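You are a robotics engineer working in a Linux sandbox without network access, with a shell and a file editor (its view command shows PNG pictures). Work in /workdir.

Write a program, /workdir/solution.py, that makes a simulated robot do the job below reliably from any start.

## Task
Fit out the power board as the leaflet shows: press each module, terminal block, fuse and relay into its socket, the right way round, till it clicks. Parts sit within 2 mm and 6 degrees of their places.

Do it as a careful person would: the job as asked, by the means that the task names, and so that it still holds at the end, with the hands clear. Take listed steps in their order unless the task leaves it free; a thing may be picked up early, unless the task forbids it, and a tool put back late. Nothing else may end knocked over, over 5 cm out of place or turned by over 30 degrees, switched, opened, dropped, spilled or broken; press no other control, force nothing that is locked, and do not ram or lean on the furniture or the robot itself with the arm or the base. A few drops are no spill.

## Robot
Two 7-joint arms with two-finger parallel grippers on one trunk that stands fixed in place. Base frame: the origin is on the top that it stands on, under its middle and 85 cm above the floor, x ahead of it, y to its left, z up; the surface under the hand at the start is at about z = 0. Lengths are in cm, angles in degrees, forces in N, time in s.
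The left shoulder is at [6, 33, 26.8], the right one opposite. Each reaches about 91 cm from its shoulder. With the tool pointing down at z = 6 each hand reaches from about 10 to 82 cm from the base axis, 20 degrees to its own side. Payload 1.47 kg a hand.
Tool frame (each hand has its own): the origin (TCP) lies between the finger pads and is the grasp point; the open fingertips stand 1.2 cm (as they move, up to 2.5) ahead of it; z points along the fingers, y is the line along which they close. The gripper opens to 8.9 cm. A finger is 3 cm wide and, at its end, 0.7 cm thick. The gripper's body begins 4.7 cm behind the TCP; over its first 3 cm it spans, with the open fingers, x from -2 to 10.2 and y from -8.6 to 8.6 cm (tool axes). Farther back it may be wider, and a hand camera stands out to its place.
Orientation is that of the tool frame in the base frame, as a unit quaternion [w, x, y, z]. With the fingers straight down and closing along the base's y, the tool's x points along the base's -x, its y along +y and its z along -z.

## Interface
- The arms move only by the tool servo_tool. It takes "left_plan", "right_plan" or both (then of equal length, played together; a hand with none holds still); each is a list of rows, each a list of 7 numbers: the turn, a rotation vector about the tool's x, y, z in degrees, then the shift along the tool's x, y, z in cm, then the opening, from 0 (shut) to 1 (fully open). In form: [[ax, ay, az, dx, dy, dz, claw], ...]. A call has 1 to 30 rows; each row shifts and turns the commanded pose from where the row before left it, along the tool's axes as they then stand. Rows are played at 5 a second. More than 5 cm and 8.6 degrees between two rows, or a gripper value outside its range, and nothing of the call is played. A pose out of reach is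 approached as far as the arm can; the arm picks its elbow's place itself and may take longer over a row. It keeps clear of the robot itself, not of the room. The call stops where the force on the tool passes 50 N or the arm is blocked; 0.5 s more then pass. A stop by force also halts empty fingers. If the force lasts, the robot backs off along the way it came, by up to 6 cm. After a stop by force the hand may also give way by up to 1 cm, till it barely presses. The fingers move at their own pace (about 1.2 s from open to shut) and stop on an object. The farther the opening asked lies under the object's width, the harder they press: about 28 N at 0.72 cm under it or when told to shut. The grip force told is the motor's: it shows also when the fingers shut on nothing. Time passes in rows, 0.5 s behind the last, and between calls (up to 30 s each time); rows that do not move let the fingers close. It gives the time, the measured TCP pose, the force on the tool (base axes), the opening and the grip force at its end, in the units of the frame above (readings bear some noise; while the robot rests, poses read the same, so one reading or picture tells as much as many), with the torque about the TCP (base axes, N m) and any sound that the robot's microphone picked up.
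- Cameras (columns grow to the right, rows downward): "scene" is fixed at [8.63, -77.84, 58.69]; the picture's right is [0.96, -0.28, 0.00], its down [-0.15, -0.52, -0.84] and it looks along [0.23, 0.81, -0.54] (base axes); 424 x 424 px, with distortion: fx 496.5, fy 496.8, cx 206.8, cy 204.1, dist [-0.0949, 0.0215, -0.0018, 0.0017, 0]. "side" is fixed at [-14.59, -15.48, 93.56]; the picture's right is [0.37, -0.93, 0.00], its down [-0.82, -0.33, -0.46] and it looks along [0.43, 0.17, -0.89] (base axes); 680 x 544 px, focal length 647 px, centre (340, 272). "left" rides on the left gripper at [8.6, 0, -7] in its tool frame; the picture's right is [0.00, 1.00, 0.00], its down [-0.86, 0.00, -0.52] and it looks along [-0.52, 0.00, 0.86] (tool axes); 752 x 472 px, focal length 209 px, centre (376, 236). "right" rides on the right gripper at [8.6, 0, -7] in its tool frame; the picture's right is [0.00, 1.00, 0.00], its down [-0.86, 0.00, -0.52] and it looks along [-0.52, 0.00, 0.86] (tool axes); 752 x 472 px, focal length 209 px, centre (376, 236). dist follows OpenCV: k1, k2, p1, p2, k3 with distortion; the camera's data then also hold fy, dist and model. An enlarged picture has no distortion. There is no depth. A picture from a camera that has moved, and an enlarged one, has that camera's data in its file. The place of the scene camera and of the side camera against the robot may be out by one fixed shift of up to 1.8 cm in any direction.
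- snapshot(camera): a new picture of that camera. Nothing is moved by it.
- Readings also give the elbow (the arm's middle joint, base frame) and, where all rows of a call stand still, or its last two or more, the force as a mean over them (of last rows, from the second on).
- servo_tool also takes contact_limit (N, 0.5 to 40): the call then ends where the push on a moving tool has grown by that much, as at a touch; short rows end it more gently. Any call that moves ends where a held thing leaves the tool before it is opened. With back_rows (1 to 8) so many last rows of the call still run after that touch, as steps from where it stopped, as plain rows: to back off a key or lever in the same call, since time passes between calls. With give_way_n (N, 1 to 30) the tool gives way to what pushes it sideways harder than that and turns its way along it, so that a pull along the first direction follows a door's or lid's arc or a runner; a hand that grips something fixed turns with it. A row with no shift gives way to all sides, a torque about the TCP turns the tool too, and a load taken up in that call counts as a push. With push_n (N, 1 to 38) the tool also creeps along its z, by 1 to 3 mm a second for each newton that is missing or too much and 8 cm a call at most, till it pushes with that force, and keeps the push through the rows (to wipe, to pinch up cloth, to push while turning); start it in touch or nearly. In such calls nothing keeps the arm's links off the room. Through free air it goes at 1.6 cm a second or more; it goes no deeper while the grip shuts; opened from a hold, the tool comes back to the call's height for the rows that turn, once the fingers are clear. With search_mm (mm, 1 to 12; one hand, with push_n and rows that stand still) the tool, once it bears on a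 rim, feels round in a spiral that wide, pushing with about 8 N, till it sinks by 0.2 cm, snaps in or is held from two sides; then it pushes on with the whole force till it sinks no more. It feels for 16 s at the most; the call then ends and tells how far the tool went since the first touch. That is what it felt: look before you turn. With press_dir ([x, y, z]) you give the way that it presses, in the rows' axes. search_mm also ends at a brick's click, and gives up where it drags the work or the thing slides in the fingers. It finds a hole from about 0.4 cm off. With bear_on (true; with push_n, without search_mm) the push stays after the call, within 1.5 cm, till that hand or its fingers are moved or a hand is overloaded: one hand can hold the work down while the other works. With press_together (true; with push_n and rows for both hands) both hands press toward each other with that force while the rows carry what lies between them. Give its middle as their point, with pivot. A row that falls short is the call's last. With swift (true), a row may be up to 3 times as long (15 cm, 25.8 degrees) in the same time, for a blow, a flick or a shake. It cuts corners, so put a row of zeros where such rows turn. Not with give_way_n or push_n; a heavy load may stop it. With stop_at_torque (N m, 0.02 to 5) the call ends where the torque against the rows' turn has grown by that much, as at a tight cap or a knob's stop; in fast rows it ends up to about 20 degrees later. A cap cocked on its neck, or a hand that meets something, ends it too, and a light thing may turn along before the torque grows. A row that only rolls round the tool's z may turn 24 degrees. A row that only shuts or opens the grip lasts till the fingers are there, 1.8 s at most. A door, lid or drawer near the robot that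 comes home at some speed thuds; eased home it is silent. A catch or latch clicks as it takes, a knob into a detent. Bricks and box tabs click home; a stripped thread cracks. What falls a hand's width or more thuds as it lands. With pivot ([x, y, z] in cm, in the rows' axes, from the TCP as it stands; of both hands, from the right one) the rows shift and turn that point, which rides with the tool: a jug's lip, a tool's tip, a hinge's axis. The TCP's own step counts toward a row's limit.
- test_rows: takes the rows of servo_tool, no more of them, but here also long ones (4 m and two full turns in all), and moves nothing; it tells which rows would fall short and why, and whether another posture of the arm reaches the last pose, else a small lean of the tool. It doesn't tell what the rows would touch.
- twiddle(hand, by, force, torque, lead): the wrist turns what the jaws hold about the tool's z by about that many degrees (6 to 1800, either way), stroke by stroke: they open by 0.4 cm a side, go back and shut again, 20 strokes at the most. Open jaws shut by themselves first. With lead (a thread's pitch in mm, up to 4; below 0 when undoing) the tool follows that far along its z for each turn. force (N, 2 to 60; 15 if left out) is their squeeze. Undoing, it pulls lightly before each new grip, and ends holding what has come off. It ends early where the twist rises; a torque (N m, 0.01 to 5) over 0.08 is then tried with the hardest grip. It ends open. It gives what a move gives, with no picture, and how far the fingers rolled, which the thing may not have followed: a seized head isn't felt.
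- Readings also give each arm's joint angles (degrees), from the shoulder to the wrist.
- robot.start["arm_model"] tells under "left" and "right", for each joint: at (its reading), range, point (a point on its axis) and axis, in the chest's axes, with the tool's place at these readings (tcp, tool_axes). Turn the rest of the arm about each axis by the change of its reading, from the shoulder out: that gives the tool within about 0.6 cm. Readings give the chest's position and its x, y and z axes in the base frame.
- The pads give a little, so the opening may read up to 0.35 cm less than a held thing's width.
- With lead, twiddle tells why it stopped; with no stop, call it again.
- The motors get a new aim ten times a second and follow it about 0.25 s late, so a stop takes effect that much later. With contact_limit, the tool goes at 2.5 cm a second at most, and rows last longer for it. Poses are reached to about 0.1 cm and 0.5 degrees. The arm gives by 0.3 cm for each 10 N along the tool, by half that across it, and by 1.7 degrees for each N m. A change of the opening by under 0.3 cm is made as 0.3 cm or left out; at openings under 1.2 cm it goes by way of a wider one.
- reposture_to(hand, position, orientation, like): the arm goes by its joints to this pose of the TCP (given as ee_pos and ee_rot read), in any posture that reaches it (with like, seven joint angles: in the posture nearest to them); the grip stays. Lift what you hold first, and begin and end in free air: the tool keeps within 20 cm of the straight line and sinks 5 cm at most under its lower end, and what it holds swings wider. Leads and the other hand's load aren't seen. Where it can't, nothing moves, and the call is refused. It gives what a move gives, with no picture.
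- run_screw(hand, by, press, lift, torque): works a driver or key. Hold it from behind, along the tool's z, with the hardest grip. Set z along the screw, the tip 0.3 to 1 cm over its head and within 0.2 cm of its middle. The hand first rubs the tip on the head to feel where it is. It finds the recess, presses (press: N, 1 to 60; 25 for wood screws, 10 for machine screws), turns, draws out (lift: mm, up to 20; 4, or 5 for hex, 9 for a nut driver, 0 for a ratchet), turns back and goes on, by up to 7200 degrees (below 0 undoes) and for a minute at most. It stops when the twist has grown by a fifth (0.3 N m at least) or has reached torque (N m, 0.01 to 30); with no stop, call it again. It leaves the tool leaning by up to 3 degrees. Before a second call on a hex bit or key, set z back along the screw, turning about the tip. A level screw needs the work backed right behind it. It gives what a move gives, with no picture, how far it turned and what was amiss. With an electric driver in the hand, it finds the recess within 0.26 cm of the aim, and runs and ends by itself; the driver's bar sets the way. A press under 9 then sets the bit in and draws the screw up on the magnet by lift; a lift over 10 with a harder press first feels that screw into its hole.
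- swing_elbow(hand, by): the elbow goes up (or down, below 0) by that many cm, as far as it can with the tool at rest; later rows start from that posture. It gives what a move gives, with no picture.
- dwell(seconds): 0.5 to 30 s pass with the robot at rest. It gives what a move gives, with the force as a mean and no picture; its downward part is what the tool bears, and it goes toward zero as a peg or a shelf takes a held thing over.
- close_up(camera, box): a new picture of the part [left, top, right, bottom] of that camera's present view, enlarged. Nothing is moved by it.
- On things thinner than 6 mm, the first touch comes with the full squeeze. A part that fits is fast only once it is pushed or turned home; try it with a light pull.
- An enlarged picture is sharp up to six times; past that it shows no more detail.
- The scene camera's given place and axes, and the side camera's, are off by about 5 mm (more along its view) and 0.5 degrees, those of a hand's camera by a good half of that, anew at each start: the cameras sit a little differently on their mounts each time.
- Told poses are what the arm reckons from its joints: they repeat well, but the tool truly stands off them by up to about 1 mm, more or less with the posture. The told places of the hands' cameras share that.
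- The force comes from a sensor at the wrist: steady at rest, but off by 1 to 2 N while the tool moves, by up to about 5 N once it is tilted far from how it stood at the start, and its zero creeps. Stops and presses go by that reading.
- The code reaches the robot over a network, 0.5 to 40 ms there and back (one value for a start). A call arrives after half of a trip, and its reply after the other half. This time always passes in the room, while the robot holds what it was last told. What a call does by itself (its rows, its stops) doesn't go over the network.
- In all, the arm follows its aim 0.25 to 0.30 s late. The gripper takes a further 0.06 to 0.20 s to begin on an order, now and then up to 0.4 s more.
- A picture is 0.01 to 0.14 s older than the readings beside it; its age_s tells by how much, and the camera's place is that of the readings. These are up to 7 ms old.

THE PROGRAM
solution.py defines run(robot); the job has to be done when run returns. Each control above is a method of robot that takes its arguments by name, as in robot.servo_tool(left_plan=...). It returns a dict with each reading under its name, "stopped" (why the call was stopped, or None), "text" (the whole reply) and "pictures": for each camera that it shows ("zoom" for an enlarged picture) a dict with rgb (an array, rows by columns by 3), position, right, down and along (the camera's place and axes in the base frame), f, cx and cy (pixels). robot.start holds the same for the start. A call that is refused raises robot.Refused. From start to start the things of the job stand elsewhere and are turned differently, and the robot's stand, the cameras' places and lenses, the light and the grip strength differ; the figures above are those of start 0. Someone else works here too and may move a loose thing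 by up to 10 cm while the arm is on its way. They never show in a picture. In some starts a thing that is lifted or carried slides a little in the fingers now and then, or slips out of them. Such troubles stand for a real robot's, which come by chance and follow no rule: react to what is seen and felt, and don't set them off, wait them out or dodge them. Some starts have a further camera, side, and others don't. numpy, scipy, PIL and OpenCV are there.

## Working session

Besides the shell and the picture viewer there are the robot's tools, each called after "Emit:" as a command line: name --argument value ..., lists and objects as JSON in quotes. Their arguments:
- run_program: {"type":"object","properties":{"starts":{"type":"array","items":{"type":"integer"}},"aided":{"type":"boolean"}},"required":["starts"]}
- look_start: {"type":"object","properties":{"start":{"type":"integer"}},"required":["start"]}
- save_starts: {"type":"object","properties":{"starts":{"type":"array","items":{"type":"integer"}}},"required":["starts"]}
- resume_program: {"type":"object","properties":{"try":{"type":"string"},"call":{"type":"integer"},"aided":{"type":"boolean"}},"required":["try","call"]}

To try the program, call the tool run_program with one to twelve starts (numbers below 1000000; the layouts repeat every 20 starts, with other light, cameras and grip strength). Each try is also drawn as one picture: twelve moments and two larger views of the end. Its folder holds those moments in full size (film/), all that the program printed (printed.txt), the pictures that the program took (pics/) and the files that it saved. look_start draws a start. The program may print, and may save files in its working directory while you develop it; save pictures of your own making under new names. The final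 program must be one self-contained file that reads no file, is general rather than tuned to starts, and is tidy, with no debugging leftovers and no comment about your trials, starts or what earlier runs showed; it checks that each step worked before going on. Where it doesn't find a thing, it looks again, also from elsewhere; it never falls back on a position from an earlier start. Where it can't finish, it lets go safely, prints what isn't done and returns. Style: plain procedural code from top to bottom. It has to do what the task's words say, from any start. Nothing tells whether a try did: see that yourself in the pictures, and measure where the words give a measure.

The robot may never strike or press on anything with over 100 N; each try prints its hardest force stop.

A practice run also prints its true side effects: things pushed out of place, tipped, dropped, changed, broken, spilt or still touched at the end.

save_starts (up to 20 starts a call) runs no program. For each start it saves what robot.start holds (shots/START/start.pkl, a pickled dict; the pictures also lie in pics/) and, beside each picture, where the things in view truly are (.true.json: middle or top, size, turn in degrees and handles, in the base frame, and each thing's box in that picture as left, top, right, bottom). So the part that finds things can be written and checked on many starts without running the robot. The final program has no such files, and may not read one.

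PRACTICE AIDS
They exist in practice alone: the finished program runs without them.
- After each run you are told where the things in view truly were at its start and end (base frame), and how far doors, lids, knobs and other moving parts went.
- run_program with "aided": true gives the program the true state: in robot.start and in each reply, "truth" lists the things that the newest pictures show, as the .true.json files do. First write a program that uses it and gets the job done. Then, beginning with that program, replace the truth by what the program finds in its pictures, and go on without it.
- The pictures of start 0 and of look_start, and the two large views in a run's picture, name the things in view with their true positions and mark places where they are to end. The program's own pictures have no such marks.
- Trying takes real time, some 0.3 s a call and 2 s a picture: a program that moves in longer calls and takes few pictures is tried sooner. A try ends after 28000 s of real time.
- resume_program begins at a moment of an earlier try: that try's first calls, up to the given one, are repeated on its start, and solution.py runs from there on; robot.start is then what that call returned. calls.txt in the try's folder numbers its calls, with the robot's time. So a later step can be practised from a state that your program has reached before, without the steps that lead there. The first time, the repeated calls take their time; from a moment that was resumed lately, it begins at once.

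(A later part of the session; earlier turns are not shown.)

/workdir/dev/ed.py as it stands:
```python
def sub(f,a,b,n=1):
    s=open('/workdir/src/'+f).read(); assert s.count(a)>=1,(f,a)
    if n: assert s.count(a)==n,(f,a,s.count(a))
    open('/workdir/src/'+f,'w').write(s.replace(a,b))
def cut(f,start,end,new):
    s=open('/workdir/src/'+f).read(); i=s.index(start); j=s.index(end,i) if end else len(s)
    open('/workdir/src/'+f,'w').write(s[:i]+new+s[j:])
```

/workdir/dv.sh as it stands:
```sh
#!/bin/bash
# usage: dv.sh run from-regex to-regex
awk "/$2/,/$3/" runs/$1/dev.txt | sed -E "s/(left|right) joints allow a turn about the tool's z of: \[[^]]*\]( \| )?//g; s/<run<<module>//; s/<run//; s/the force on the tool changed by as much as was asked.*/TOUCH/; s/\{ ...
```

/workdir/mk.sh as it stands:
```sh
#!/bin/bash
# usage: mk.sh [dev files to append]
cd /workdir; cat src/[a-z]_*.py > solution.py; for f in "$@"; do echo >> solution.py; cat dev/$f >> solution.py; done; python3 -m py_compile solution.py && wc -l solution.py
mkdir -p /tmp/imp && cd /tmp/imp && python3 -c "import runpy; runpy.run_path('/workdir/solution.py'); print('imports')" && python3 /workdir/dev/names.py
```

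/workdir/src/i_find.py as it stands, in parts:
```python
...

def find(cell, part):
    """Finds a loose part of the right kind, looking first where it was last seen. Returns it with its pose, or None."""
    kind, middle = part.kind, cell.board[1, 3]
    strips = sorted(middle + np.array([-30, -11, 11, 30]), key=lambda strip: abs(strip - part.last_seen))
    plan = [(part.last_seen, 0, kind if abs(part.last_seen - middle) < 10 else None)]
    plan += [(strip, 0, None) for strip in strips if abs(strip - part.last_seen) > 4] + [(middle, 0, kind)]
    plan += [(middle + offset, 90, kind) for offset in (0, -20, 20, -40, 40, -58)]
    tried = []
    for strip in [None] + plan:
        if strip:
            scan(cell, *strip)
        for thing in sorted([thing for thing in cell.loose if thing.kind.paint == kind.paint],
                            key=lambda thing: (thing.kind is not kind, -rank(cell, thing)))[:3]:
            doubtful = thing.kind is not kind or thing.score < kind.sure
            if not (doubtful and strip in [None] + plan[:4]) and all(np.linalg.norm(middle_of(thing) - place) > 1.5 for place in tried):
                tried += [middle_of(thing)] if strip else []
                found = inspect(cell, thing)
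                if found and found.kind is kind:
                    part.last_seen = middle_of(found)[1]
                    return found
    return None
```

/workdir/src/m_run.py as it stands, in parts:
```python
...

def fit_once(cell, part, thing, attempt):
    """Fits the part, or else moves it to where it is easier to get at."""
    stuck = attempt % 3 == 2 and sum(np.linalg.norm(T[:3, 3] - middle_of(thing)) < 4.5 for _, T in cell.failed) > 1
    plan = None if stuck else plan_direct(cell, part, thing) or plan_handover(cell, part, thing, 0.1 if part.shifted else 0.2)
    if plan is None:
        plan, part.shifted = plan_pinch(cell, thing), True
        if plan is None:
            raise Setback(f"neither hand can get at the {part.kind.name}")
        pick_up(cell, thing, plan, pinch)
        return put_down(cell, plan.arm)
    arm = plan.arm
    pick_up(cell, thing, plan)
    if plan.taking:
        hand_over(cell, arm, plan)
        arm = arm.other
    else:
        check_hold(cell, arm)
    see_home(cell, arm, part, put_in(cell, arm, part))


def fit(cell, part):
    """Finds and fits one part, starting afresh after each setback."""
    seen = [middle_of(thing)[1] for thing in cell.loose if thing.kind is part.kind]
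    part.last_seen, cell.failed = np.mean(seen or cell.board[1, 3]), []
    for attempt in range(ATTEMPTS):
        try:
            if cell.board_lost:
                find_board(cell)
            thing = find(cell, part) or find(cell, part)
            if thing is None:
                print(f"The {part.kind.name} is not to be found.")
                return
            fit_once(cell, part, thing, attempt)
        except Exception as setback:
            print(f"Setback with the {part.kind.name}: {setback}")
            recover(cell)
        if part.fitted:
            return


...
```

```bash
cd /workdir; for r in "023_start76 blue" "023_start76 plug-in" "023_start71 red" "023_start71 yellow"; do set -- $r; echo "######## $r"; ./dv.sh $1 "===== $2" "RESULT $2" 190 | grep -E "PLAN [a-z_]* [lr]|SETBACK|slide_over|track<close|pose_in.*,|set_fingers<(pinch|grasp)|left the|pick_up<fit_once<fit " | head -32; done
```

```text
######## 023_start76 blue
 pose_in blue blade fuse [87, 88] [17.76 10.4 0.57] tilt 60 score 10.0 merit 0.43 lead 4.7
PLAN plan_pinch right ax1 w2.11/3.3 f0.72 tip [ 0.07 -0.33 -0.72] z [ 0.85 -0.15 -0.5 ] cost -21.4 1.3s
 track track<close_in v [89] sup 0.44 d(tool) [0.06 0.05 0.03] [0. 0. 0.]
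 track track<close_in v [89, 90] sup 0.44 d(tool) [0. 0.01 0.02] [0. 0. 0.]
#399 t502.3 slide_over<pinch<pick_up r cl3 [17.08 10.33 3.19] F [ 0.2 -0.5 0.7] w 3.26 g 0.1 stopped in row 6 (right hand): TOUCH
SETBACK slide_over<pinch<pick_up the fingers met something on their way to the blue blade fuse
 pose_in blue blade fuse [93, 94] [17.8 10.38 0.69] tilt 60 score 11.4 merit 0.39 lead 4.8
PLAN plan_pinch right ax1 w2.11/3.3 f0.67 tip [ 0.4 0.3 -0.69] z [-0.69 0.19 -0.7 ] cost -19.5 1.2s
 track track<close_in v [95] sup 0.38 d(tool) [-0.04 -0.03 -0.02] [0. 0. 0.]
 track track<close_in v [95, 96] sup 0.40 d(tool) [-0. -0. 0.01] [0. 0. 0.]
#426 t549.0 slide_over<pinch<pick_up r cl3 [17.59 10.29 3.14] F [-0.5 -0.1 -0.2] w 3.26 g 0.0 
#427 t551.6 slide_over<pinch<pick_up r cl2 [17.45 10.34 2.78] F [-0.1 -0.1 0.3] w 3.26 g 0.1 stopped in row 11 (right hand): TOUCH
#428 t552.8 set_fingers<pinch<pick_up r [17.46 10.34 2.82] F [-0.4 -0.2 1.2] w 2.07 g 9.3 
#429 t553.7 set_fingers<pinch<pick_up r [17.46 10.34 2.83] F [-0.2 0.2 0.1] w 2.07 g 21.3 
#430 t554.9 pick_up<fit_once<fit r [17.44 10.29 3.96] F [-0.3 -0.1 -0.2] w 2.07 g 21.0 
#431 t556.0 pick_up<fit_once<fit r [19.44 10.17 10.33] F [ 0. -0.6 -0.3] w 1.9 g 15.4 
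 pose_in blue blade fuse [97, 98] [ 22.36 -19.19 1.14] tilt 87 score 11.4 merit 0.35 lead 5.0
PLAN plan_handover left ax1 w1.86/3.1 f0.28 tip [-0.15 0. -1.04] z [-1. 0. -0.05] cost -17.5 2.3s 
 track track<close_in v [99] sup 0.40 d(tool) [ 0. -0.01 -0. ] [0. 0. 0.]
 track track<close_in v [99, 100] sup 0.41 d(tool) [ 0. 0.02 -0. ] [0. 0. 0.]
#455 t601.3 slide_over<grasp<pick_up l cl3 [ 21.03 -18.99 3.73] F [-0.3 -0.7 -0.1] w 3.09 g 0.0 
#456 t603.9 slide_over<grasp<pick_up l cl2 [ 21.02 -18.99 3.36] F [-0.2 -0.4 0.3] w 3.09 g 0.1 stopped in row 10 (left hand): TOUCH
#457 t605.8 set_fingers<grasp<pick_up l [ 21.03 -19.01 3.4 ] F [-0.4 -0.6 0.3] w 1.84 g 16.7 
#458 t606.7 pick_up<fit_once<fit l [ 21.06 -18.97 4.55] F [ 0. -0.7 -0.1] w 1.84 g 16.6 
#459 t607.9 pick_up<fit_once<fit l [ 21. -18.99 10.86] F [-0.2 -0.2 0.2] w 1.84 g 17.2 
 track track<close_in v [104] sup 0.48 d(tool) [ 0.01 -0.01 0.01] [-0. 0. 0.]
 track track<close_in v [104, 105] sup 0.30 d(tool) [ 0. -0.01 0. ] [-0. 0. 0.]
#478 t629.6 slide_over<grasp<hand_over r cl3 [31.31 17.49 13.64] F [-0.4 -0.7 -0.3] w 1.67 g 0.1 
#479 t630.9 set_fingers<grasp<hand_over r [31.31 17.5 13.63] F [-0.1 0.2 -0.5] w 0.51 g 26.4 
######## 023_start76 plug-in
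 pose_in plug-in relay [129, 130] [31.38 18.1 2.77] tilt 0 score 25.2 merit 0.48 lead 7.8
PLAN plan_direct right ax1 w2.78/4.0 f0.98 tip [0. 0. 0.33] z [ 0. 0. -1.] cost -28.0 0.5s
 track track<close_in v [131] sup 0.51 d(tool) [-0.04 0.07 0.01] [0. 0. 0.]
 track track<close_in v [131, 132] sup 0.49 d(tool) [ 0. -0.01 -0.03] [0. 0. 0.]
#641 t813.6 slide_over<grasp<pick_up r cl3 [31.55 18.13 4.81] F [-0.1 -0.6 0. ] w 3.94 g 0.1 
#642 t815.0 set_fingers<grasp<pick_up r [31.55 18.14 4.84] F [-0.4 -0.2 0. ] w 2.79 g 27.5 
#643 t816.1 pick_up<fit_once<fit r [31.53 18.12 6.04] F [-0.5 -0.6 -0.1] w 2.79 g 28.1 
#644 t817.3 pick_up<fit_once<fit r [31.51 18.1 12.27] F [-0.6 -0.6 -0.3] w 2.79 g 27.6 
#647 t819.6 swing<travel<visit r [32.32 11.18 13.05] q [ 53 15 7 115 -3 50 -114] stopped (right hand): the held thing left the tool; the commanded pose is now the measured one 
SETBACK swing<travel<visit the right arm was stopped on its way: stopped (right hand): the held thing left the tool; the commanded pose is now the measured one
 pose_in plug-in relay [134, 135] [34.16 12.89 2.73] tilt 0 score 28.7 merit 0.41 lead 10.3
PLAN plan_direct right ax1 w2.78/4.0 f0.98 tip [0. 0. 0.33] z [ 0. 0. -1.] cost -28.5 0.5s
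 track track<close_in v [136] sup 0.51 d(tool) [ 0.02 -0.03 0.02] [0. 0. 0.]
 track track<close_in v [136, 137] sup 0.48 d(tool) [ 0. 0. -0.01] [0. 0. 0.]
#665 t845.7 slide_over<grasp<pick_up r cl3 [34.33 12.86 6.91] F [ 0.1 -0.9 0.6] w 4.01 g 0.1 stopped in row 5 (right hand): TOUCH
SETBACK slide_over<grasp<pick_up the fingers met something on their way to the plug-in relay
 pose_in plug-in relay [140, 141] [34.05 12.86 2.73] tilt 1 score 25.6 merit 0.40 lead 11.0
PLAN plan_direct right ax0 w2.78/4.0 f0.98 tip [0. 0. 0.33] z [ 0. 0. -1.] cost -27.0 0.5s
 track track<close_in v [142] sup 0.44 d(tool) [-0.02 0.07 0.01] [0. 0. 0.]
 track track<close_in v [142, 143] sup 0.43 d(tool) [-0.01 -0.01 -0.03] [0. 0. 0.]
#694 t890.6 slide_over<grasp<pick_up r cl3 [34.24 12.87 4.85] F [-0.4 -0.8 0.1] w 4.01 g 0.1 
#695 t891.9 set_fingers<grasp<pick_up r [34.25 12.88 4.86] F [-0.5 -0.7 0.2] w 2.79 g 27.5 
#696 t893.1 pick_up<fit_once<fit r [34.24 12.8 6.04] F [-0.3 -1. -0.1] w 2.79 g 27.9 
#697 t894.2 pick_up<fit_once<fit r [34.14 12.79 12.31] F [-0.4 -0.9 -0.2] w 2.79 g 27.9 
 pose_in plug-in relay [149, 150] [31.49 16.18 2.83] tilt 0 score 29.3 merit 0.46 lead 11.4
PLAN plan_direct right ax0 w2.78/4.0 f0.98 tip [0. 0. 0.33] z [ 0. 0. -1.] cost -28.1 0.7s
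 track track<close_in v [151] sup 0.51 d(tool) [-0.06 -0.05 -0.02] [0. 0. 0.]
 track track<close_in v [151, 152] sup 0.52 d(tool) [-0. 0.01 -0.01] [0. 0. 0.]
#741 t934.9 slide_over<grasp<pick_up r cl3 [31.58 16.14 4.83] F [-0.4 -0.6 0.3] w 4.01 g 0.0 
#742 t936.0 set_fingers<grasp<pick_up r [31.59 16.14 4.84] F [-0.5 -0.5 0.6] w 2.79 g 28.2 
#743 t937.2 pick_up<fit_once<fit r [31.58 16.08 6.05] F [-0.5 -0.5 -0.1] w 2.79 g 27.3 
#744 t938.3 pick_up<fit_once<fit r [31.47 16.09 12.32] F [-0.4 -0.7 -0.1] w 2.79 g 28.2 
######## 023_start71 red
 pose_in red blade fuse [68, 69] [20.12 19.37 1.07] tilt 88 score 9.9 merit 0.36 lead 4.7
PLAN plan_pinch right ax2 w2.16/3.4 f0.55 tip [-0.21 0.65 0.19] z [-1. 0. -0.05] cost -13.7 2.1s
 track track<close_in v [70] sup 0.39 d(tool) [ 0.03 -0.01 0.01] [0. 0. 0.]
 track track<close_in v [70, 71] sup 0.37 d(tool) [ 0.01 -0. -0.01] [0. 0. 0.]
#315 t405.5 slide_over<pinch<pick_up r cl3 [20.85 19.34 3.7 ] F [ 0.1 -0.1 0.4] w 3.4 g 0.1 
#316 t407.9 slide_over<pinch<pick_up r cl2 [20.84 19.33 3.41] F [-0.1 -0.2 0.7] w 3.4 g 0.4 stopped in row 9 (right hand): TOUCH
#317 t409.2 set_fingers<pinch<pick_up r [20.88 19.38 3.54] F [ 0. -0.4 2.7] w 1.6 g 1.9 
#318 t410.2 set_fingers<pinch<pick_up r [20.87 19.42 3.58] F [ 0.7 -1. 4.8] w 1.31 g 1.4 
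#319 t411.1 set_fingers<pinch<pick_up r [20.89 19.42 3.67] F [-0.2 -0.1 5.2] w 1.15 g 7.9 
#320 t412.9 set_fingers<pinch<pick_up r [20.87 19.4 3.67] F [ 0. -0.2 0.3] w 3.4 g 0.0 
SETBACK pinch<pick_up<fit_once the red blade fuse did not stay between the fingers
 pose_in red blade fuse [75, 76] [20.19 19.29 1.09] tilt 87 score 12.5 merit 0.40 lead 5.4
PLAN plan_pinch right ax2 w2.36/2.9 f0.44 tip [-0.23 0.76 0.6 ] z [-1. 0. -0.05] cost -10.1 2.1s
 track track<close_in v [77] sup 0.31 d(tool) [ 0.03 -0.03 0.01] [0. 0. 0.]
 track track<close_in v [77, 78] sup 0.27 d(tool) [ 0. -0.01 -0.01] [0. 0. 0.]
#355 t473.8 slide_over<pinch<pick_up r cl3 [20.96 19.42 3.77] F [ 0.2 -0.1 0.1] w 2.88 g 0.1 
#356 t476.1 slide_over<pinch<pick_up r cl2 [20.97 19.41 3.42] F [ 0.4 -0.2 0.5] w 2.88 g 0.0 stopped in row 9 (right hand): TOUCH
#357 t477.2 set_fingers<pinch<pick_up r [20.97 19.43 3.45] F [0.3 0.1 0.8] w 2.29 g 8.8 
#358 t478.9 set_fingers<pinch<pick_up r [20.98 19.43 3.46] F [0.4 0.1 0.3] w 1.93 g 9.7 
#359 t479.9 set_fingers<pinch<pick_up r [20.98 19.43 3.46] F [0.4 0. 0.4] w 1.93 g 28.0 
#360 t481.1 pick_up<fit_once<fit r [20.94 19.39 4.61] F [ 0.1 -0.2 0.1] w 1.93 g 27.8 
#361 t482.2 pick_up<fit_once<fit r [20.96 19.31 10.93] F [0.2 0.1 0.1] w 1.93 g 27.9 
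 pose_in red blade fuse [79, 80] [25.86 24.06 1.09] tilt 87 score 12.0 merit 0.36 lead 3.6
PLAN plan_handover right ax1 w1.86/3.1 f0.28 tip [-0.15 0. -1.04] z [-1. 0. -0.05] cost -14.9 1.9s 
 track track<close_in v [81] sup 0.39 d(tool) [0.04 0. 0.01] [0. 0. 0.]
 track track<close_in v [81, 82] sup 0.33 d(tool) [ 0. -0.01 0.02] [0. 0. 0.]
#381 t514.4 slide_over<grasp<pick_up r cl3 [25.38 22.86 3.65] F [0.2 0.4 0.5] w 3.11 g 0.1 
#382 t516.5 slide_over<grasp<pick_up r cl2 [25.4 22.88 3.42] F [0.3 0.2 0.9] w 3.11 g 0.1 stopped in row 8 (right hand): TOUCH
#383 t518.6 set_fingers<grasp<pick_up r [25.39 22.91 3.47] F [-0.4 -0.4 2.9] w 1.84 g 28.2 
#384 t519.6 pick_up<fit_once<fit r [25.38 22.81 4.56] F [0.1 0. 0.5] w 1.84 g 28.7 
#385 t520.8 pick_up<fit_once<fit r [25.34 22.82 10.92] F [0.4 0. 0.1] w 1.84 g 28.1 
 track track<close_in v [86] sup 0.49 d(tool) [ 0. 0. -0.] [ 0. 0. -0.]
######## 023_start71 yellow
 pose_in yellow blade fuse [111, 112] [17.56 29. 0.21] tilt 87 score 10.9 merit 0.33 lead 4.2
PLAN plan_pinch right ax1 w2.23/2.7 f0.18 tip [ 0.25 -0.45 -0.64] z [-0.95 -0.09 -0.29] cost -2.9 1.8s
 track track<close_in v [113] sup 0.36 d(tool) [-0.02 0.06 -0.01] [0. 0. 0.]
 track track<close_in v [113, 114] sup 0.37 d(tool) [ 0.01 -0.01 0.02] [0. 0. 0.]
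#572 t758.6 slide_over<pinch<pick_up r cl3 [17.39 29.22 3.1 ] F [0.1 0.2 0.4] w 2.72 g 0.0 
#573 t760.9 slide_over<pinch<pick_up r cl2 [17.3 29.29 2.81] F [0.6 0.2 0.9] w 2.72 g 0.1 stopped in row 9 (right hand): TOUCH
#574 t762.1 set_fingers<pinch<pick_up r [17.31 29.3 2.83] F [0.9 0.5 1. ] w 1.87 g 0.3 
#575 t763.6 set_fingers<pinch<pick_up r [17.3 29.29 2.83] F [0.7 0.2 0.5] w 1.48 g 0.7 stopped in row 1 (right hand): the held thing left the tool; the commanded pose is now the measured one
#576 t764.6 set_fingers<pinch<pick_up r [17.31 29.31 2.86] F [0.4 0.6 1.3] w 1.44 g 11.8 
#577 t765.4 pick_up<fit_once<fit r [17.32 29.24 4.03] F [0.2 0.1 0.4] w 0.92 g 0.0 stopped in row 2 (right hand): the held thing left the tool; the commanded pose is now the measured one 
SETBACK pick_up<fit_once<fit the yellow blade fuse did not come up: stopped in row 2 (right hand): the held thing left the tool; the commanded pose is now the measured one
 pose_in yellow blade fuse [117, 118] [18.14 28.62 0.23] tilt 87 score 12.2 merit 0.41 lead 5.0
PLAN plan_pinch right ax1 w2.40/2.9 f0.13 tip [ 0.24 -0.59 -0.52] z [-0.95 -0.13 -0.27] cost 0.1 1.5s
 track track<close_in v [119] sup 0.29 d(tool) [ 0.05 -0.02 0.02] [0. 0. 0.]
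 track track<close_in v [119, 120] sup 0.29 d(tool) [ 0.01 -0. -0.01] [0. 0. 0.]
#608 t820.5 slide_over<pinch<pick_up r cl3 [18.13 28.85 3.12] F [0.3 0.4 0.8] w 2.92 g 0.0 
#609 t822.6 slide_over<pinch<pick_up r cl2 [18.13 28.98 2.84] F [ 0.4 -0.1 1.1] w 2.92 g 0.1 stopped in row 8 (right hand): TOUCH
#610 t823.8 set_fingers<pinch<pick_up r [18.08 28.93 2.86] F [0.1 0.1 1.3] w 2.23 g 4.5 
#611 t825.4 set_fingers<pinch<pick_up r [18.08 28.92 2.86] F [0.5 0.1 0.7] w 2.23 g 17.0 
#612 t826.4 pick_up<fit_once<fit r [18.08 28.96 4.03] F [0.4 0.2 0.9] w 2.23 g 16.9 
#613 t827.5 pick_up<fit_once<fit r [18.88 27.04 10.34] F [0.6 0.3 0.3] w 2.23 g 16.4 
 pose_in yellow blade fuse [121, 122] [25.94 24. 1.1 ] tilt 88 score 12.4 merit 0.38 lead 3.9
PLAN plan_handover right ax1 w1.86/3.1 f0.28 tip [ 0.15 0. -1.04] z [ 1. 0. -0.05] cost -14.6 2.1s 
 track track<close_in v [123] sup 0.38 d(tool) [-0.02 -0.08 -0.01] [0. 0. 0.]
 track track<close_in v [123, 124] sup 0.41 d(tool) [ 0. -0.01 0.01] [0. 0. 0.]
#634 t861.7 slide_over<grasp<pick_up r cl3 [24.83 24.73 3.7 ] F [0.3 0. 0.8] w 3.04 g 0.2 
#635 t864.2 slide_over<grasp<pick_up r cl2 [24.83 24.75 3.4 ] F [0.1 0.2 1.3] w 3.04 g 0.0 stopped in row 10 (right hand): TOUCH
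#636 t865.8 set_fingers<grasp<pick_up r [24.85 24.77 3.49] F [0.2 0.4 2. ] w 1.84 g 19.4 
#637 t866.9 pick_up<fit_once<fit r [24.85 24.72 4.61] F [0.4 0.1 0.8] w 1.84 g 19.2 
#638 t868.1 pick_up<fit_once<fit r [24.86 24.68 10.98] F [0.2 0. 0.8] w 1.84 g 19.2 
 track track<close_in v [128] sup 0.49 d(tool) [ 0. -0. 0.] [-0. -0. 0.]
 track track<close_in v [128, 129] sup 0.47 d(tool) [-0. 0. -0.] [-0. -0. 0.]
```

```bash
cd /workdir; export OMP_NUM_THREADS=1 OPENBLAS_NUM_THREADS=1; python3 - <<'E'
exec(open('/workdir/dev/ed.py').read())
sub('i_find.py','''def find(cell, part):
    """Finds a loose part of the right kind, looking first where it was last seen. Returns it with its pose, or None."""''','''def find(cell, part, afresh):
    """Finds a loose part of the right kind, looking first where it was last seen. Returns it with its pose, or None."""''')
sub('i_find.py','for strip in [None] + plan:','for strip in plan if afresh else [None] + plan:')
sub('m_run.py','''def fit(cell, part):
    """Finds and fits one part, starting afresh after each setback."""''','''def fit(cell, part):
    """Finds and fits one part, looking over the bench again after each setback."""''')
sub('m_run.py','part.last_seen, cell.failed = np.mean(seen or cell.board[1, 3]), []','part.last_seen, cell.failed, afresh = np.mean(seen or cell.board[1, 3]), [], False')
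sub('m_run.py','''thing = find(cell, part) or find(cell, part)''','''thing = find(cell, part, afresh) or find(cell, part, True)''')
sub('m_run.py','''            fit_once(cell, part, thing, attempt)
''','''            fit_once(cell, part, thing, attempt)
            afresh = False
''')
sub('m_run.py','''            print(f"Setback with the {part.kind.name}: {setback}")
''','''            print(f"Setback with the {part.kind.name}: {setback}")
            afresh = True
''')
E
./mk.sh devlog.py devrun.py | grep -v "unused local"
```

```text
2124 solution.py
imports
undefined: set() unused: {'inner', 'edge_colour', 'fuse_blocks', 'terminal_blocks'}
```

Emit:
run_program --starts '[93,80,81,85,88,92]' --aided true

```text
start 93: the program ran to its end; ended at 1024 s after 782 calls; force stops 0; side effects: none; picture: runs/024_start93/film.png
truly, at the start (base frame, cm): plug-in relay middle [24.6, 19.5, 1.8], turned 168.0 degrees; plug-in relay middle [32.1, 2.4, 2.7], turned 177.0 degrees; red blade fuse middle [23.0, 4.8, 2.2], turned -90.0 degrees; blue blade fuse middle [23.0, 0.6, 2.2], turned -90.0 degrees; yellow blade fuse middle [18.8, 14.9, 0.2], turned -151.0 degrees; small terminal block middle [15.7, -33.0, 0.8], turned -68.0 degrees; large terminal block middle [15.6, -16.3, 0.8], turned 90.0 degrees; driver module middle [34.5, -32.1, 1.9], turned -162.0 degrees; controller module middle [27.0, -26.8, 1.6], turned 31.0 degrees; power board leaflet middle [47.8, -13.0, 13.3], turned -90.0 degrees; bolts drawer middle [66.8, -19.0, 30.7], slid to 0.0 (shut 0.0, open 11.8); fifth-lowest-row sixth-from-left drawer middle [66.8, -19.0, 26.2], slid to 0.0 (shut 0.0, open 11.8); batteries drawer middle [66.8, -16.0, 35.0], slid to 0.0 (shut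 0.0, open 11.8); nuts drawer middle [66.8, -24.9, 30.7], slid to 0.0 (shut 0.0, open 11.8); servos drawer middle [66.9, -13.0, 30.7], slid to 0.0 (shut 0.0, open 11.8); fifth-lowest-row seventh-from-left drawer middle [66.8, -24.9, 26.2], slid to 0.0 (shut 0.0, open 11.8)
truly, at the end (base frame, cm): plug-in relay middle [31.2, -6.4, 4.1], turned -90.0 degrees; plug-in relay middle [31.2, -11.4, 4.1], turned -90.0 degrees; red blade fuse middle [27.0, -6.0, 3.3], turned -90.0 degrees; blue blade fuse middle [27.0, -9.2, 3.3], turned -90.0 degrees; yellow blade fuse middle [27.0, -12.5, 3.2], turned 90.0 degrees; small terminal block middle [23.4, -7.4, 3.2], turned -90.0 degrees; large terminal block middle [23.4, -14.2, 3.2], turned -90.0 degrees; driver module middle [31.0, -16.0, 3.3], turned -90.0 degrees; controller module middle [29.3, -20.2, 3.0], turned -90.0 degrees; alcohol dispenser middle [25.0, 65.0, 4.4], turned -90.0 degrees; jumper wire middle [26.9, 52.9, 0.2], turned -15.0 degrees; jumper wire middle [22.9, 50.1, 0.2], turned -55.0 degrees; practice board middle [27.0, 44.0, 0.8], turned -86.0 degrees; three-way terminal block middle [32.8, 46.5, 0.7], turned -62.0 degrees; servo horn middle [29.9, 32.8, 7.1], turned to -0.0 degrees (shut -92.0, open 92.0); solder reel middle [38.8, 74.0, 1.3], turned 125.0 degrees
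truly, parts that move: bolts drawer slides from 0 (shut) to 118 (open) mm: 0 at the start, 0 to 0 on the way, 0 at the end; fifth-lowest-row sixth-from-left drawer slides from 0 (shut) to 118 (open) mm: 0 at the start, 0 to 0 on the way, 0 at the end; batteries drawer slides from 0 (shut) to 118 (open) mm: 0 at the start, 0 to 0 on the way, 0 at the end; nuts drawer slides from 0 (shut) to 118 (open) mm: 0 at the start, 0 to 0 on the way, 0 at the end; servos drawer slides from 0 (shut) to 118 (open) mm: 0 at the start, 0 to 0 on the way, 0 at the end; fifth-lowest-row seventh-from-left drawer slides from 0 (shut) to 118 (open) mm: 0 at the start, 0 to 0 on the way, 0 at the end; fourth-lowest-row fifth-from-left drawer slides from 0 (shut) to 118 (open) mm: 0 at the start, 0 to 0 on the way, 0 at the end; fourth-lowest-row sixth-from-left drawer slides from 0 (shut) to 118 (open) mm: 0 at the start, 0 to 0 on the way, 0 at the end
Setback with the driver module: the driver module is no longer where it was
Setback with the small terminal block: the left hand did not get where it was sent: out of reach
Setback with the small terminal block: the right hand did not get where it was sent: stopped in row 3 (right hand): the held thing left the tool; the commanded pose is now the measured one
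All parts are in their sockets.
t 1024.2 calls 782

start 80: the program ran to its end; ended at 1127 s after 871 calls; force stops 0; side effects: none; picture: runs/024_start80/film.png
truly, at the start (base frame, cm): plug-in relay middle [30.0, 19.3, 2.7], turned 167.0 degrees; plug-in relay middle [31.4, 11.4, 2.7], turned 0.0 degrees; red blade fuse middle [17.0, 11.9, 0.9], turned -111.0 degrees; blue blade fuse middle [19.7, 10.1, 1.1], turned 24.0 degrees; yellow blade fuse middle [24.4, 18.0, 1.6], turned -95.0 degrees; small terminal block middle [19.9, -31.7, 1.0], turned -151.0 degrees; large terminal block middle [21.3, -15.8, 1.9], turned 164.0 degrees; driver module middle [33.2, -33.7, 1.0], turned -137.0 degrees; controller module middle [33.5, -19.8, 1.6], turned 83.0 degrees; relays drawer middle [66.9, 20.8, 30.7], slid to 0.0 (shut 0.0, open 11.8); fifth-lowest-row far-left drawer middle [66.9, 20.8, 26.2], slid to 0.0 (shut 0.0, open 11.8); micro servo middle [65.8, 20.8, 21.1], turned -98.0 degrees; boards drawer middle [66.8, 17.9, 35.0], slid to 0.0 (shut 0.0, open 11.8); fourth-lowest-row far-left drawer middle [66.9, 20.8, 21.7], slid to 0.0 (shut 0.0, open 11.8); terminals drawer middle [66.9, 14.9, 30.7], slid to 0.0 (shut 0.0, open 11.8); fifth-lowest-row second-from-left drawer middle [66.9, 14.9, 26.2], slid to 0.0 (shut 0.0, open 11.8)
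truly, at the end (base frame, cm): plug-in relay middle [31.3, -1.4, 4.1], turned -90.0 degrees; plug-in relay middle [31.3, 3.6, 4.1], turned -90.0 degrees; red blade fuse middle [27.1, 4.0, 3.3], turned -90.0 degrees; blue blade fuse middle [27.1, 0.8, 3.2], turned -90.0 degrees; yellow blade fuse middle [27.1, -2.4, 3.2], turned 90.0 degrees; small terminal block middle [23.5, 2.6, 3.2], turned -90.0 degrees; large terminal block middle [23.5, -4.2, 3.2], turned -90.0 degrees; driver module middle [31.1, -6.0, 3.3], turned -90.0 degrees; controller module middle [29.3, -10.2, 3.0], turned -90.0 degrees; servo horn middle [29.9, 42.8, 7.1], turned to -0.0 degrees (shut -92.0, open 92.0); practice board middle [27.0, 54.0, 0.8], turned -86.0 degrees; three-way terminal block middle [32.8, 56.5, 0.7], turned -62.0 degrees; servo angle dial middle [24.1, 43.8, 3.9], turned to -0.0 degrees (shut -90.0, open 90.0); jumper wire middle [27.0, 62.9, 0.2], turned -15.0 degrees; jumper wire middle [20.6, 47.8, 0.2], turned 50.0 degrees; servo tester switch middle [23.7, 39.4, 3.2], turned to -12.0 degrees (shut -12.0, open 12.0)
truly, parts that move: relays drawer slides from 0 (shut) to 118 (open) mm: 0 at the start, 0 to 0 on the way, 0 at the end; fifth-lowest-row far-left drawer slides from 0 (shut) to 118 (open) mm: 0 at the start, 0 to 0 on the way, 0 at the end; boards drawer slides from 0 (shut) to 118 (open) mm: 0 at the start, 0 to 0 on the way, 0 at the end; fourth-lowest-row far-left drawer slides from 0 (shut) to 118 (open) mm: 0 at the start, 0 to 0 on the way, 0 at the end; terminals drawer slides from 0 (shut) to 118 (open) mm: 0 at the start, 0 to 0 on the way, 0 at the end; fifth-lowest-row second-from-left drawer slides from 0 (shut) to 118 (open) mm: 0 at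 the start, 0 to 0 on the way, 0 at the end; servo horn turns from -92 (shut) to 92 (open) degrees: -0 at the start, -0 to -0 on the way, -0 at the end; bolts drawer slides from 0 (shut) to 118 (open) mm: 0 at the start, 0 to 0 on the way, 0 at the end
Setback with the large terminal block: the large terminal block is no longer where it was
Setback with the large terminal block: the left hand did not get where it was sent: stopped in row 2 (left hand): the held thing left the tool; the commanded pose is now the measured one
Setback with the yellow blade fuse: the right arm finds no way to the part
Setback with the yellow blade fuse: the right arm finds no way to the part
Setback with the plug-in relay: the right arm was stopped on its way: stopped (right hand): the held thing left the tool; the commanded pose is now the measured one
All parts are in their sockets.
t 1126.9 calls 871

start 81: the program ran to its end; ended at 836 s after 666 calls; force stops 0; side effects: none; picture: runs/024_start81/film.png
truly, at the start (base frame, cm): plug-in relay middle [29.6, 14.4, 2.7], turned -161.0 degrees; plug-in relay middle [32.7, 9.5, 2.7], turned -103.0 degrees; red blade fuse middle [25.4, 17.1, 1.1], turned -14.0 degrees; blue blade fuse middle [23.0, 10.6, 2.2], turned -90.0 degrees; yellow blade fuse middle [25.0, 28.3, 0.2], turned 28.0 degrees; small terminal block middle [16.9, -26.1, 0.6], turned 30.0 degrees; large terminal block middle [24.9, -15.8, 1.9], turned -17.0 degrees; driver module middle [34.4, -23.1, 1.9], turned 19.0 degrees; controller module middle [28.0, -19.2, 1.6], turned -87.0 degrees; power board leaflet middle [48.1, -0.7, 13.3], turned -90.0 degrees; fifth-lowest-row sixth-from-left drawer middle [66.9, -9.0, 26.2], slid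 to 0.0 (shut 0.0, open 11.8); fourth-lowest-row sixth-from-left drawer middle [66.9, -9.0, 21.7], slid to 0.0 (shut 0.0, open 11.8); bolts drawer middle [66.9, -9.0, 30.7], slid to 0.0 (shut 0.0, open 11.8); fifth-lowest-row seventh-from-left drawer middle [66.9, -14.9, 26.2], slid to 0.0 (shut 0.0, open 11.8); fifth-lowest-row fifth-from-left drawer middle [66.9, -3.0, 26.2], slid to 0.0 (shut 0.0, open 11.8); fourth-lowest-row seventh-from-left drawer middle [66.9, -14.9, 21.7], slid to 0.0 (shut 0.0, open 11.8)
truly, at the end (base frame, cm): plug-in relay middle [31.3, 3.6, 4.1], turned -90.0 degrees; plug-in relay middle [31.3, -1.4, 4.1], turned -90.0 degrees; red blade fuse middle [27.1, 4.0, 3.3], turned 90.0 degrees; blue blade fuse middle [27.1, 0.8, 3.2], turned -90.0 degrees; yellow blade fuse middle [27.1, -2.4, 3.3], turned -90.0 degrees; small terminal block middle [23.5, 2.6, 3.2], turned -90.0 degrees; large terminal block middle [23.5, -4.2, 3.2], turned -90.0 degrees; driver module middle [31.1, -6.0, 3.3], turned -90.0 degrees; controller module middle [29.3, -10.2, 3.0], turned -90.0 degrees; alcohol dispenser dish middle [25.0, 75.0, 10.0], slid to -0.0 (shut 0.0, open 0.7); servo horn middle [29.9, 42.8, 7.1], turned to -0.0 degrees (shut -92.0, open 92.0); practice board middle [27.0, 54.0, 0.8], turned -86.0 degrees; servo angle dial middle [24.1, 43.8, 3.9], turned to -0.0 degrees (shut -90.0, open 90.0); three-way terminal block middle [32.8, 56.5, 0.7], turned -62.0 degrees; jumper wire middle [27.0, 62.9, 0.2], turned -15.0 degrees; jumper wire middle [22.9, 60.1, 0.2], turned -55.0 degrees
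truly, parts that move: fifth-lowest-row sixth-from-left drawer slides from 0 (shut) to 118 (open) mm: 0 at the start, 0 to 0 on the way, 0 at the end; fourth-lowest-row sixth-from-left drawer slides from 0 (shut) to 118 (open) mm: 0 at the start, 0 to 0 on the way, 0 at the end; bolts drawer slides from 0 (shut) to 118 (open) mm: 0 at the start, 0 to 0 on the way, 0 at the end; fifth-lowest-row seventh-from-left drawer slides from 0 (shut) to 118 (open) mm: 0 at the start, 0 to 0 on the way, 0 at the end; fifth-lowest-row fifth-from-left drawer slides from 0 (shut) to 118 (open) mm: 0 at the start, 0 to 0 on the way, 0 at the end; fourth-lowest-row seventh-from-left drawer slides from 0 (shut) to 118 (open) mm: 0 at the start, 0 to 0 on the way, 0 at the end; batteries drawer slides from 0 (shut) to 118 (open) mm: 0 at the start, 0 to 0 on the way, 0 at the end; nuts drawer slides from 0 (shut) to 118 (open) mm: 0 at the start, 0 to 0 on the way, 0 at the end
All parts are in their sockets.
t 835.9 calls 666

start 85: the program ran to its end; ended at 771 s after 605 calls; force stops 0; side effects: none; picture: runs/024_start85/film.png
truly, at the start (base frame, cm): plug-in relay middle [32.7, 32.5, 1.8], turned 126.0 degrees; plug-in relay middle [31.4, 16.4, 2.7], turned 0.0 degrees; red blade fuse middle [23.0, 19.8, 2.2], turned -90.0 degrees; blue blade fuse middle [23.0, 15.6, 2.2], turned -90.0 degrees; yellow blade fuse middle [25.1, 25.7, 1.1], turned -166.0 degrees; small terminal block middle [22.5, -17.6, 1.9], turned 13.0 degrees; large terminal block middle [18.9, -3.9, 1.9], turned -39.0 degrees; driver module middle [30.9, -21.7, 1.9], turned -102.0 degrees; controller module middle [31.2, -12.8, 1.6], turned -96.0 degrees; batteries drawer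 middle [66.8, -1.0, 35.0], slid to 0.0 (shut 0.0, open 11.8); servos drawer middle [66.9, 2.0, 30.7], slid to 0.0 (shut 0.0, open 11.8); power board leaflet middle [48.3, -0.8, 13.3], turned -90.0 degrees; caps drawer middle [66.9, 8.0, 30.7], slid to 0.0 (shut 0.0, open 11.8); wire drawer middle [66.8, 10.9, 35.0], slid to 0.0 (shut 0.0, open 11.8); bolts drawer middle [66.9, -4.0, 30.7], slid to 0.0 (shut 0.0, open 11.8); fifth-lowest-row fifth-from-left drawer middle [66.9, 2.0, 26.2], slid to 0.0 (shut 0.0, open 11.8)
truly, at the end (base frame, cm): plug-in relay middle [31.3, 3.6, 4.1], turned -90.0 degrees; plug-in relay middle [31.2, 8.5, 4.1], turned -90.0 degrees; red blade fuse middle [27.1, 9.0, 3.2], turned -90.0 degrees; blue blade fuse middle [27.1, 5.8, 3.3], turned -90.0 degrees; yellow blade fuse middle [27.1, 2.5, 3.3], turned -90.0 degrees; small terminal block middle [23.5, 7.6, 3.2], turned -89.0 degrees; large terminal block middle [23.5, 0.8, 3.2], turned -90.0 degrees; driver module middle [31.1, -1.0, 3.3], turned -90.0 degrees; controller module middle [29.3, -5.2, 3.0], turned -90.0 degrees; servo horn middle [29.9, 47.8, 7.1], turned to -0.0 degrees (shut -92.0, open 92.0); servo angle dial middle [24.1, 48.8, 3.9], turned to -0.0 degrees (shut -90.0, open 90.0); practice board middle [27.0, 59.0, 0.8], turned -86.0 degrees; alcohol dispenser dish middle [25.0, 80.0, 10.0], slid to -0.0 (shut 0.0, open 0.7); three-way terminal block middle [32.8, 61.5, 0.7], turned -62.0 degrees; servo tester switch middle [23.7, 44.4, 3.2], turned to -12.0 degrees (shut -12.0, open 12.0); battery pack middle [29.1, 41.2, 4.6], turned -90.0 degrees
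truly, parts that move: batteries drawer slides from 0 (shut) to 118 (open) mm: 0 at the start, 0 to 0 on the way, 0 at the end; servos drawer slides from 0 (shut) to 118 (open) mm: 0 at the start, 0 to 0 on the way, 0 at the end; caps drawer slides from 0 (shut) to 118 (open) mm: 0 at the start, 0 to 0 on the way, 0 at the end; wire drawer slides from 0 (shut) to 118 (open) mm: 0 at the start, 0 to 0 on the way, 0 at the end; bolts drawer slides from 0 (shut) to 118 (open) mm: 0 at the start, 0 to 0 on the way, 0 at the end; fifth-lowest-row fifth-from-left drawer slides from 0 (shut) to 118 (open) mm: 0 at the start, 0 to 0 on the way, 0 at the end; servo horn turns from -92 (shut) to 92 (open) degrees: -0 at the start, -0 to -0 on the way, -0 at the end; servo angle dial turns from -90 (shut) to 90 (open) degrees: -0 at the start, -0 to -0 on the way, -0 at the end
Setback with the driver module: the driver module is no longer where it was
All parts are in their sockets.
t 771.3 calls 605

start 88: the program ran to its end; ended at 769 s after 625 calls; force stops 0; side effects: none; picture: runs/024_start88/film.png
truly, at the start (base frame, cm): plug-in relay middle [37.3, 26.2, 1.8], turned -55.0 degrees; plug-in relay middle [34.3, 11.1, 2.7], turned -27.0 degrees; red blade fuse middle [25.1, 15.2, 1.1], turned -76.0 degrees; blue blade fuse middle [17.5, 12.1, 0.2], turned -74.0 degrees; yellow blade fuse middle [19.5, 27.5, 0.2], turned 154.0 degrees; small terminal block middle [24.0, -27.0, 1.9], turned -103.0 degrees; large terminal block middle [21.4, -20.3, 1.9], turned -72.0 degrees; driver module middle [33.8, -25.7, 1.9], turned 41.0 degrees; controller module middle [31.2, -17.8, 1.6], turned -96.0 degrees; power board leaflet middle [48.0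, -0.9, 13.3], turned -90.0 degrees; fifth-lowest-row sixth-from-left drawer middle [66.9, -8.9, 26.2], slid to 0.0 (shut 0.0, open 11.8); fifth-lowest-row fifth-from-left drawer middle [66.9, -3.0, 26.2], slid to 0.0 (shut 0.0, open 11.8); fourth-lowest-row sixth-from-left drawer middle [66.9, -8.9, 21.7], slid to 0.0 (shut 0.0, open 11.8); bolts drawer middle [66.9, -8.9, 30.7], slid to 0.0 (shut 0.0, open 11.8); fourth-lowest-row fifth-from-left drawer middle [66.9, -3.0, 21.7], slid to 0.0 (shut 0.0, open 11.8); tied wire coil middle [67.0, -8.9, 21.0], turned -90.0 degrees
truly, at the end (base frame, cm): plug-in relay middle [31.3, 3.6, 4.1], turned -91.0 degrees; plug-in relay middle [31.3, -1.4, 4.1], turned -90.0 degrees; red blade fuse middle [27.1, 4.0, 3.3], turned -90.0 degrees; blue blade fuse middle [27.1, 0.8, 3.3], turned -90.0 degrees; yellow blade fuse middle [27.1, -2.4, 3.2], turned 90.0 degrees; small terminal block middle [23.5, 2.6, 3.2], turned -90.0 degrees; large terminal block middle [23.5, -4.2, 3.2], turned -90.0 degrees; driver module middle [31.1, -6.0, 3.3], turned -90.0 degrees; controller module middle [29.3, -10.2, 3.0], turned -90.0 degrees; alcohol dispenser dish middle [25.0, 75.0, 10.0], slid to -0.0 (shut 0.0, open 0.7); servo horn middle [29.9, 42.8, 7.1], turned to -0.0 degrees (shut -92.0, open 92.0); practice board middle [27.0, 54.0, 0.8], turned -86.0 degrees; three-way terminal block middle [32.8, 56.5, 0.7], turned -62.0 degrees; servo angle dial middle [24.1, 43.8, 3.9], turned to -0.0 degrees (shut -90.0, open 90.0); jumper wire middle [26.9, 62.9, 0.2], turned -15.0 degrees; jumper wire middle [22.8, 60.2, 0.2], turned -55.0 degrees
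truly, parts that move: fifth-lowest-row sixth-from-left drawer slides from 0 (shut) to 118 (open) mm: 0 at the start, 0 to 0 on the way, 0 at the end; fifth-lowest-row fifth-from-left drawer slides from 0 (shut) to 118 (open) mm: 0 at the start, 0 to 0 on the way, 0 at the end; fourth-lowest-row sixth-from-left drawer slides from 0 (shut) to 118 (open) mm: 0 at the start, 0 to 0 on the way, 0 at the end; bolts drawer slides from 0 (shut) to 118 (open) mm: 0 at the start, 0 to 0 on the way, 0 at the end; fourth-lowest-row fifth-from-left drawer slides from 0 (shut) to 118 (open) mm: 0 at the start, 0 to 0 on the way, 0 at the end; servos drawer slides from 0 (shut) to 118 (open) mm: 0 at the start, 0 to 0 on the way, 0 at the end; batteries drawer slides from 0 (shut) to 118 (open) mm: 0 at the start, 0 to 0 on the way, 0 at the end; nuts drawer slides from 0 (shut) to 118 (open) mm: 0 at the start, 0 to 0 on the way, 0 at the end
All parts are in their sockets.
t 769.4 calls 625

start 92: the program ran to its end; ended at 968 s after 760 calls; force stops 0; side effects: none; picture: runs/024_start92/film.png
truly, at the start (base frame, cm): plug-in relay middle [34.7, 23.6, 2.7], turned 172.0 degrees; plug-in relay middle [29.6, 18.6, 2.7], turned 178.0 degrees; red blade fuse middle [18.3, 18.4, 0.8], turned -1.0 degrees; blue blade fuse middle [17.5, 14.3, 0.2], turned 116.0 degrees; yellow blade fuse middle [23.3, 31.7, 0.2], turned 105.0 degrees; small terminal block middle [23.7, -25.7, 0.8], turned 34.0 degrees; large terminal block middle [20.7, -14.8, 1.9], turned -68.0 degrees; driver module middle [34.4, -16.7, 1.9], turned -129.0 degrees; controller module middle [31.2, -12.8, 1.6], turned -96.0 degrees; power board leaflet middle [47.8, 2.0, 13.3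], turned -90.0 degrees; fourth-lowest-row sixth-from-left drawer middle [66.9, -4.0, 21.7], slid to 0.0 (shut 0.0, open 11.8); tied wire coil middle [67.0, -4.0, 21.0], turned -90.0 degrees; fourth-lowest-row fifth-from-left drawer middle [66.9, 2.0, 21.7], slid to 0.0 (shut 0.0, open 11.8); fourth-lowest-row seventh-from-left drawer middle [66.9, -9.9, 21.7], slid to 0.0 (shut 0.0, open 11.8); fifth-lowest-row fourth-from-left drawer middle [66.9, 8.0, 26.2], slid to 0.0 (shut 0.0, open 11.8); caps drawer middle [66.9, 8.0, 30.7], slid to 0.0 (shut 0.0, open 11.8)
truly, at the end (base frame, cm): plug-in relay middle [31.3, 8.6, 4.1], turned -90.0 degrees; plug-in relay middle [31.3, 3.6, 4.1], turned -90.0 degrees; red blade fuse middle [27.1, 9.0, 3.3], turned 90.0 degrees; blue blade fuse middle [27.1, 5.8, 3.3], turned -90.0 degrees; yellow blade fuse middle [27.1, 2.6, 3.2], turned -90.0 degrees; small terminal block middle [23.5, 7.6, 3.2], turned -90.0 degrees; large terminal block middle [23.5, 0.8, 3.2], turned -90.0 degrees; driver module middle [31.1, -1.0, 3.3], turned -90.0 degrees; controller module middle [29.3, -5.2, 3.0], turned -90.0 degrees; servo horn middle [29.9, 47.8, 7.1], turned to -0.0 degrees (shut -92.0, open 92.0); servo angle dial middle [24.1, 48.8, 3.9], turned to -0.0 degrees (shut -90.0, open 90.0); practice board middle [27.0, 59.0, 0.8], turned -86.0 degrees; alcohol dispenser dish middle [25.0, 80.0, 10.0], slid to -0.0 (shut 0.0, open 0.7); three-way terminal block middle [32.8, 61.5, 0.7], turned -62.0 degrees; servo tester switch middle [23.7, 44.4, 3.2], turned to -12.0 degrees (shut -12.0, open 12.0); battery pack middle [29.1, 41.2, 4.6], turned -90.0 degrees
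truly, parts that move: fourth-lowest-row sixth-from-left drawer slides from 0 (shut) to 118 (open) mm: 0 at the start, 0 to 0 on the way, 0 at the end; fourth-lowest-row fifth-from-left drawer slides from 0 (shut) to 118 (open) mm: 0 at the start, 0 to 0 on the way, 0 at the end; fourth-lowest-row seventh-from-left drawer slides from 0 (shut) to 118 (open) mm: 0 at the start, 0 to 0 on the way, 0 at the end; fifth-lowest-row fourth-from-left drawer slides from 0 (shut) to 118 (open) mm: 0 at the start, 0 to 0 on the way, 0 at the end; caps drawer slides from 0 (shut) to 118 (open) mm: 0 at the start, 0 to 0 on the way, 0 at the end; servo horn turns from -92 (shut) to 92 (open) degrees: -0 at the start, -0 to -0 on the way, -0 at the end; servo angle dial turns from -90 (shut) to 90 (open) degrees: -0 at the start, -0 to -0 on the way, -0 at the end; alcohol dispenser dish slides from 0 (shut) to 7 (open) mm: -0 at the start, -0 to -0 on the way, -0 at the end
Setback with the red blade fuse: the fingers met something on their way to the red blade fuse
Setback with the red blade fuse: the right hand did not get where it was sent: out of reach
All parts are in their sockets.
t 967.7 calls 760
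```

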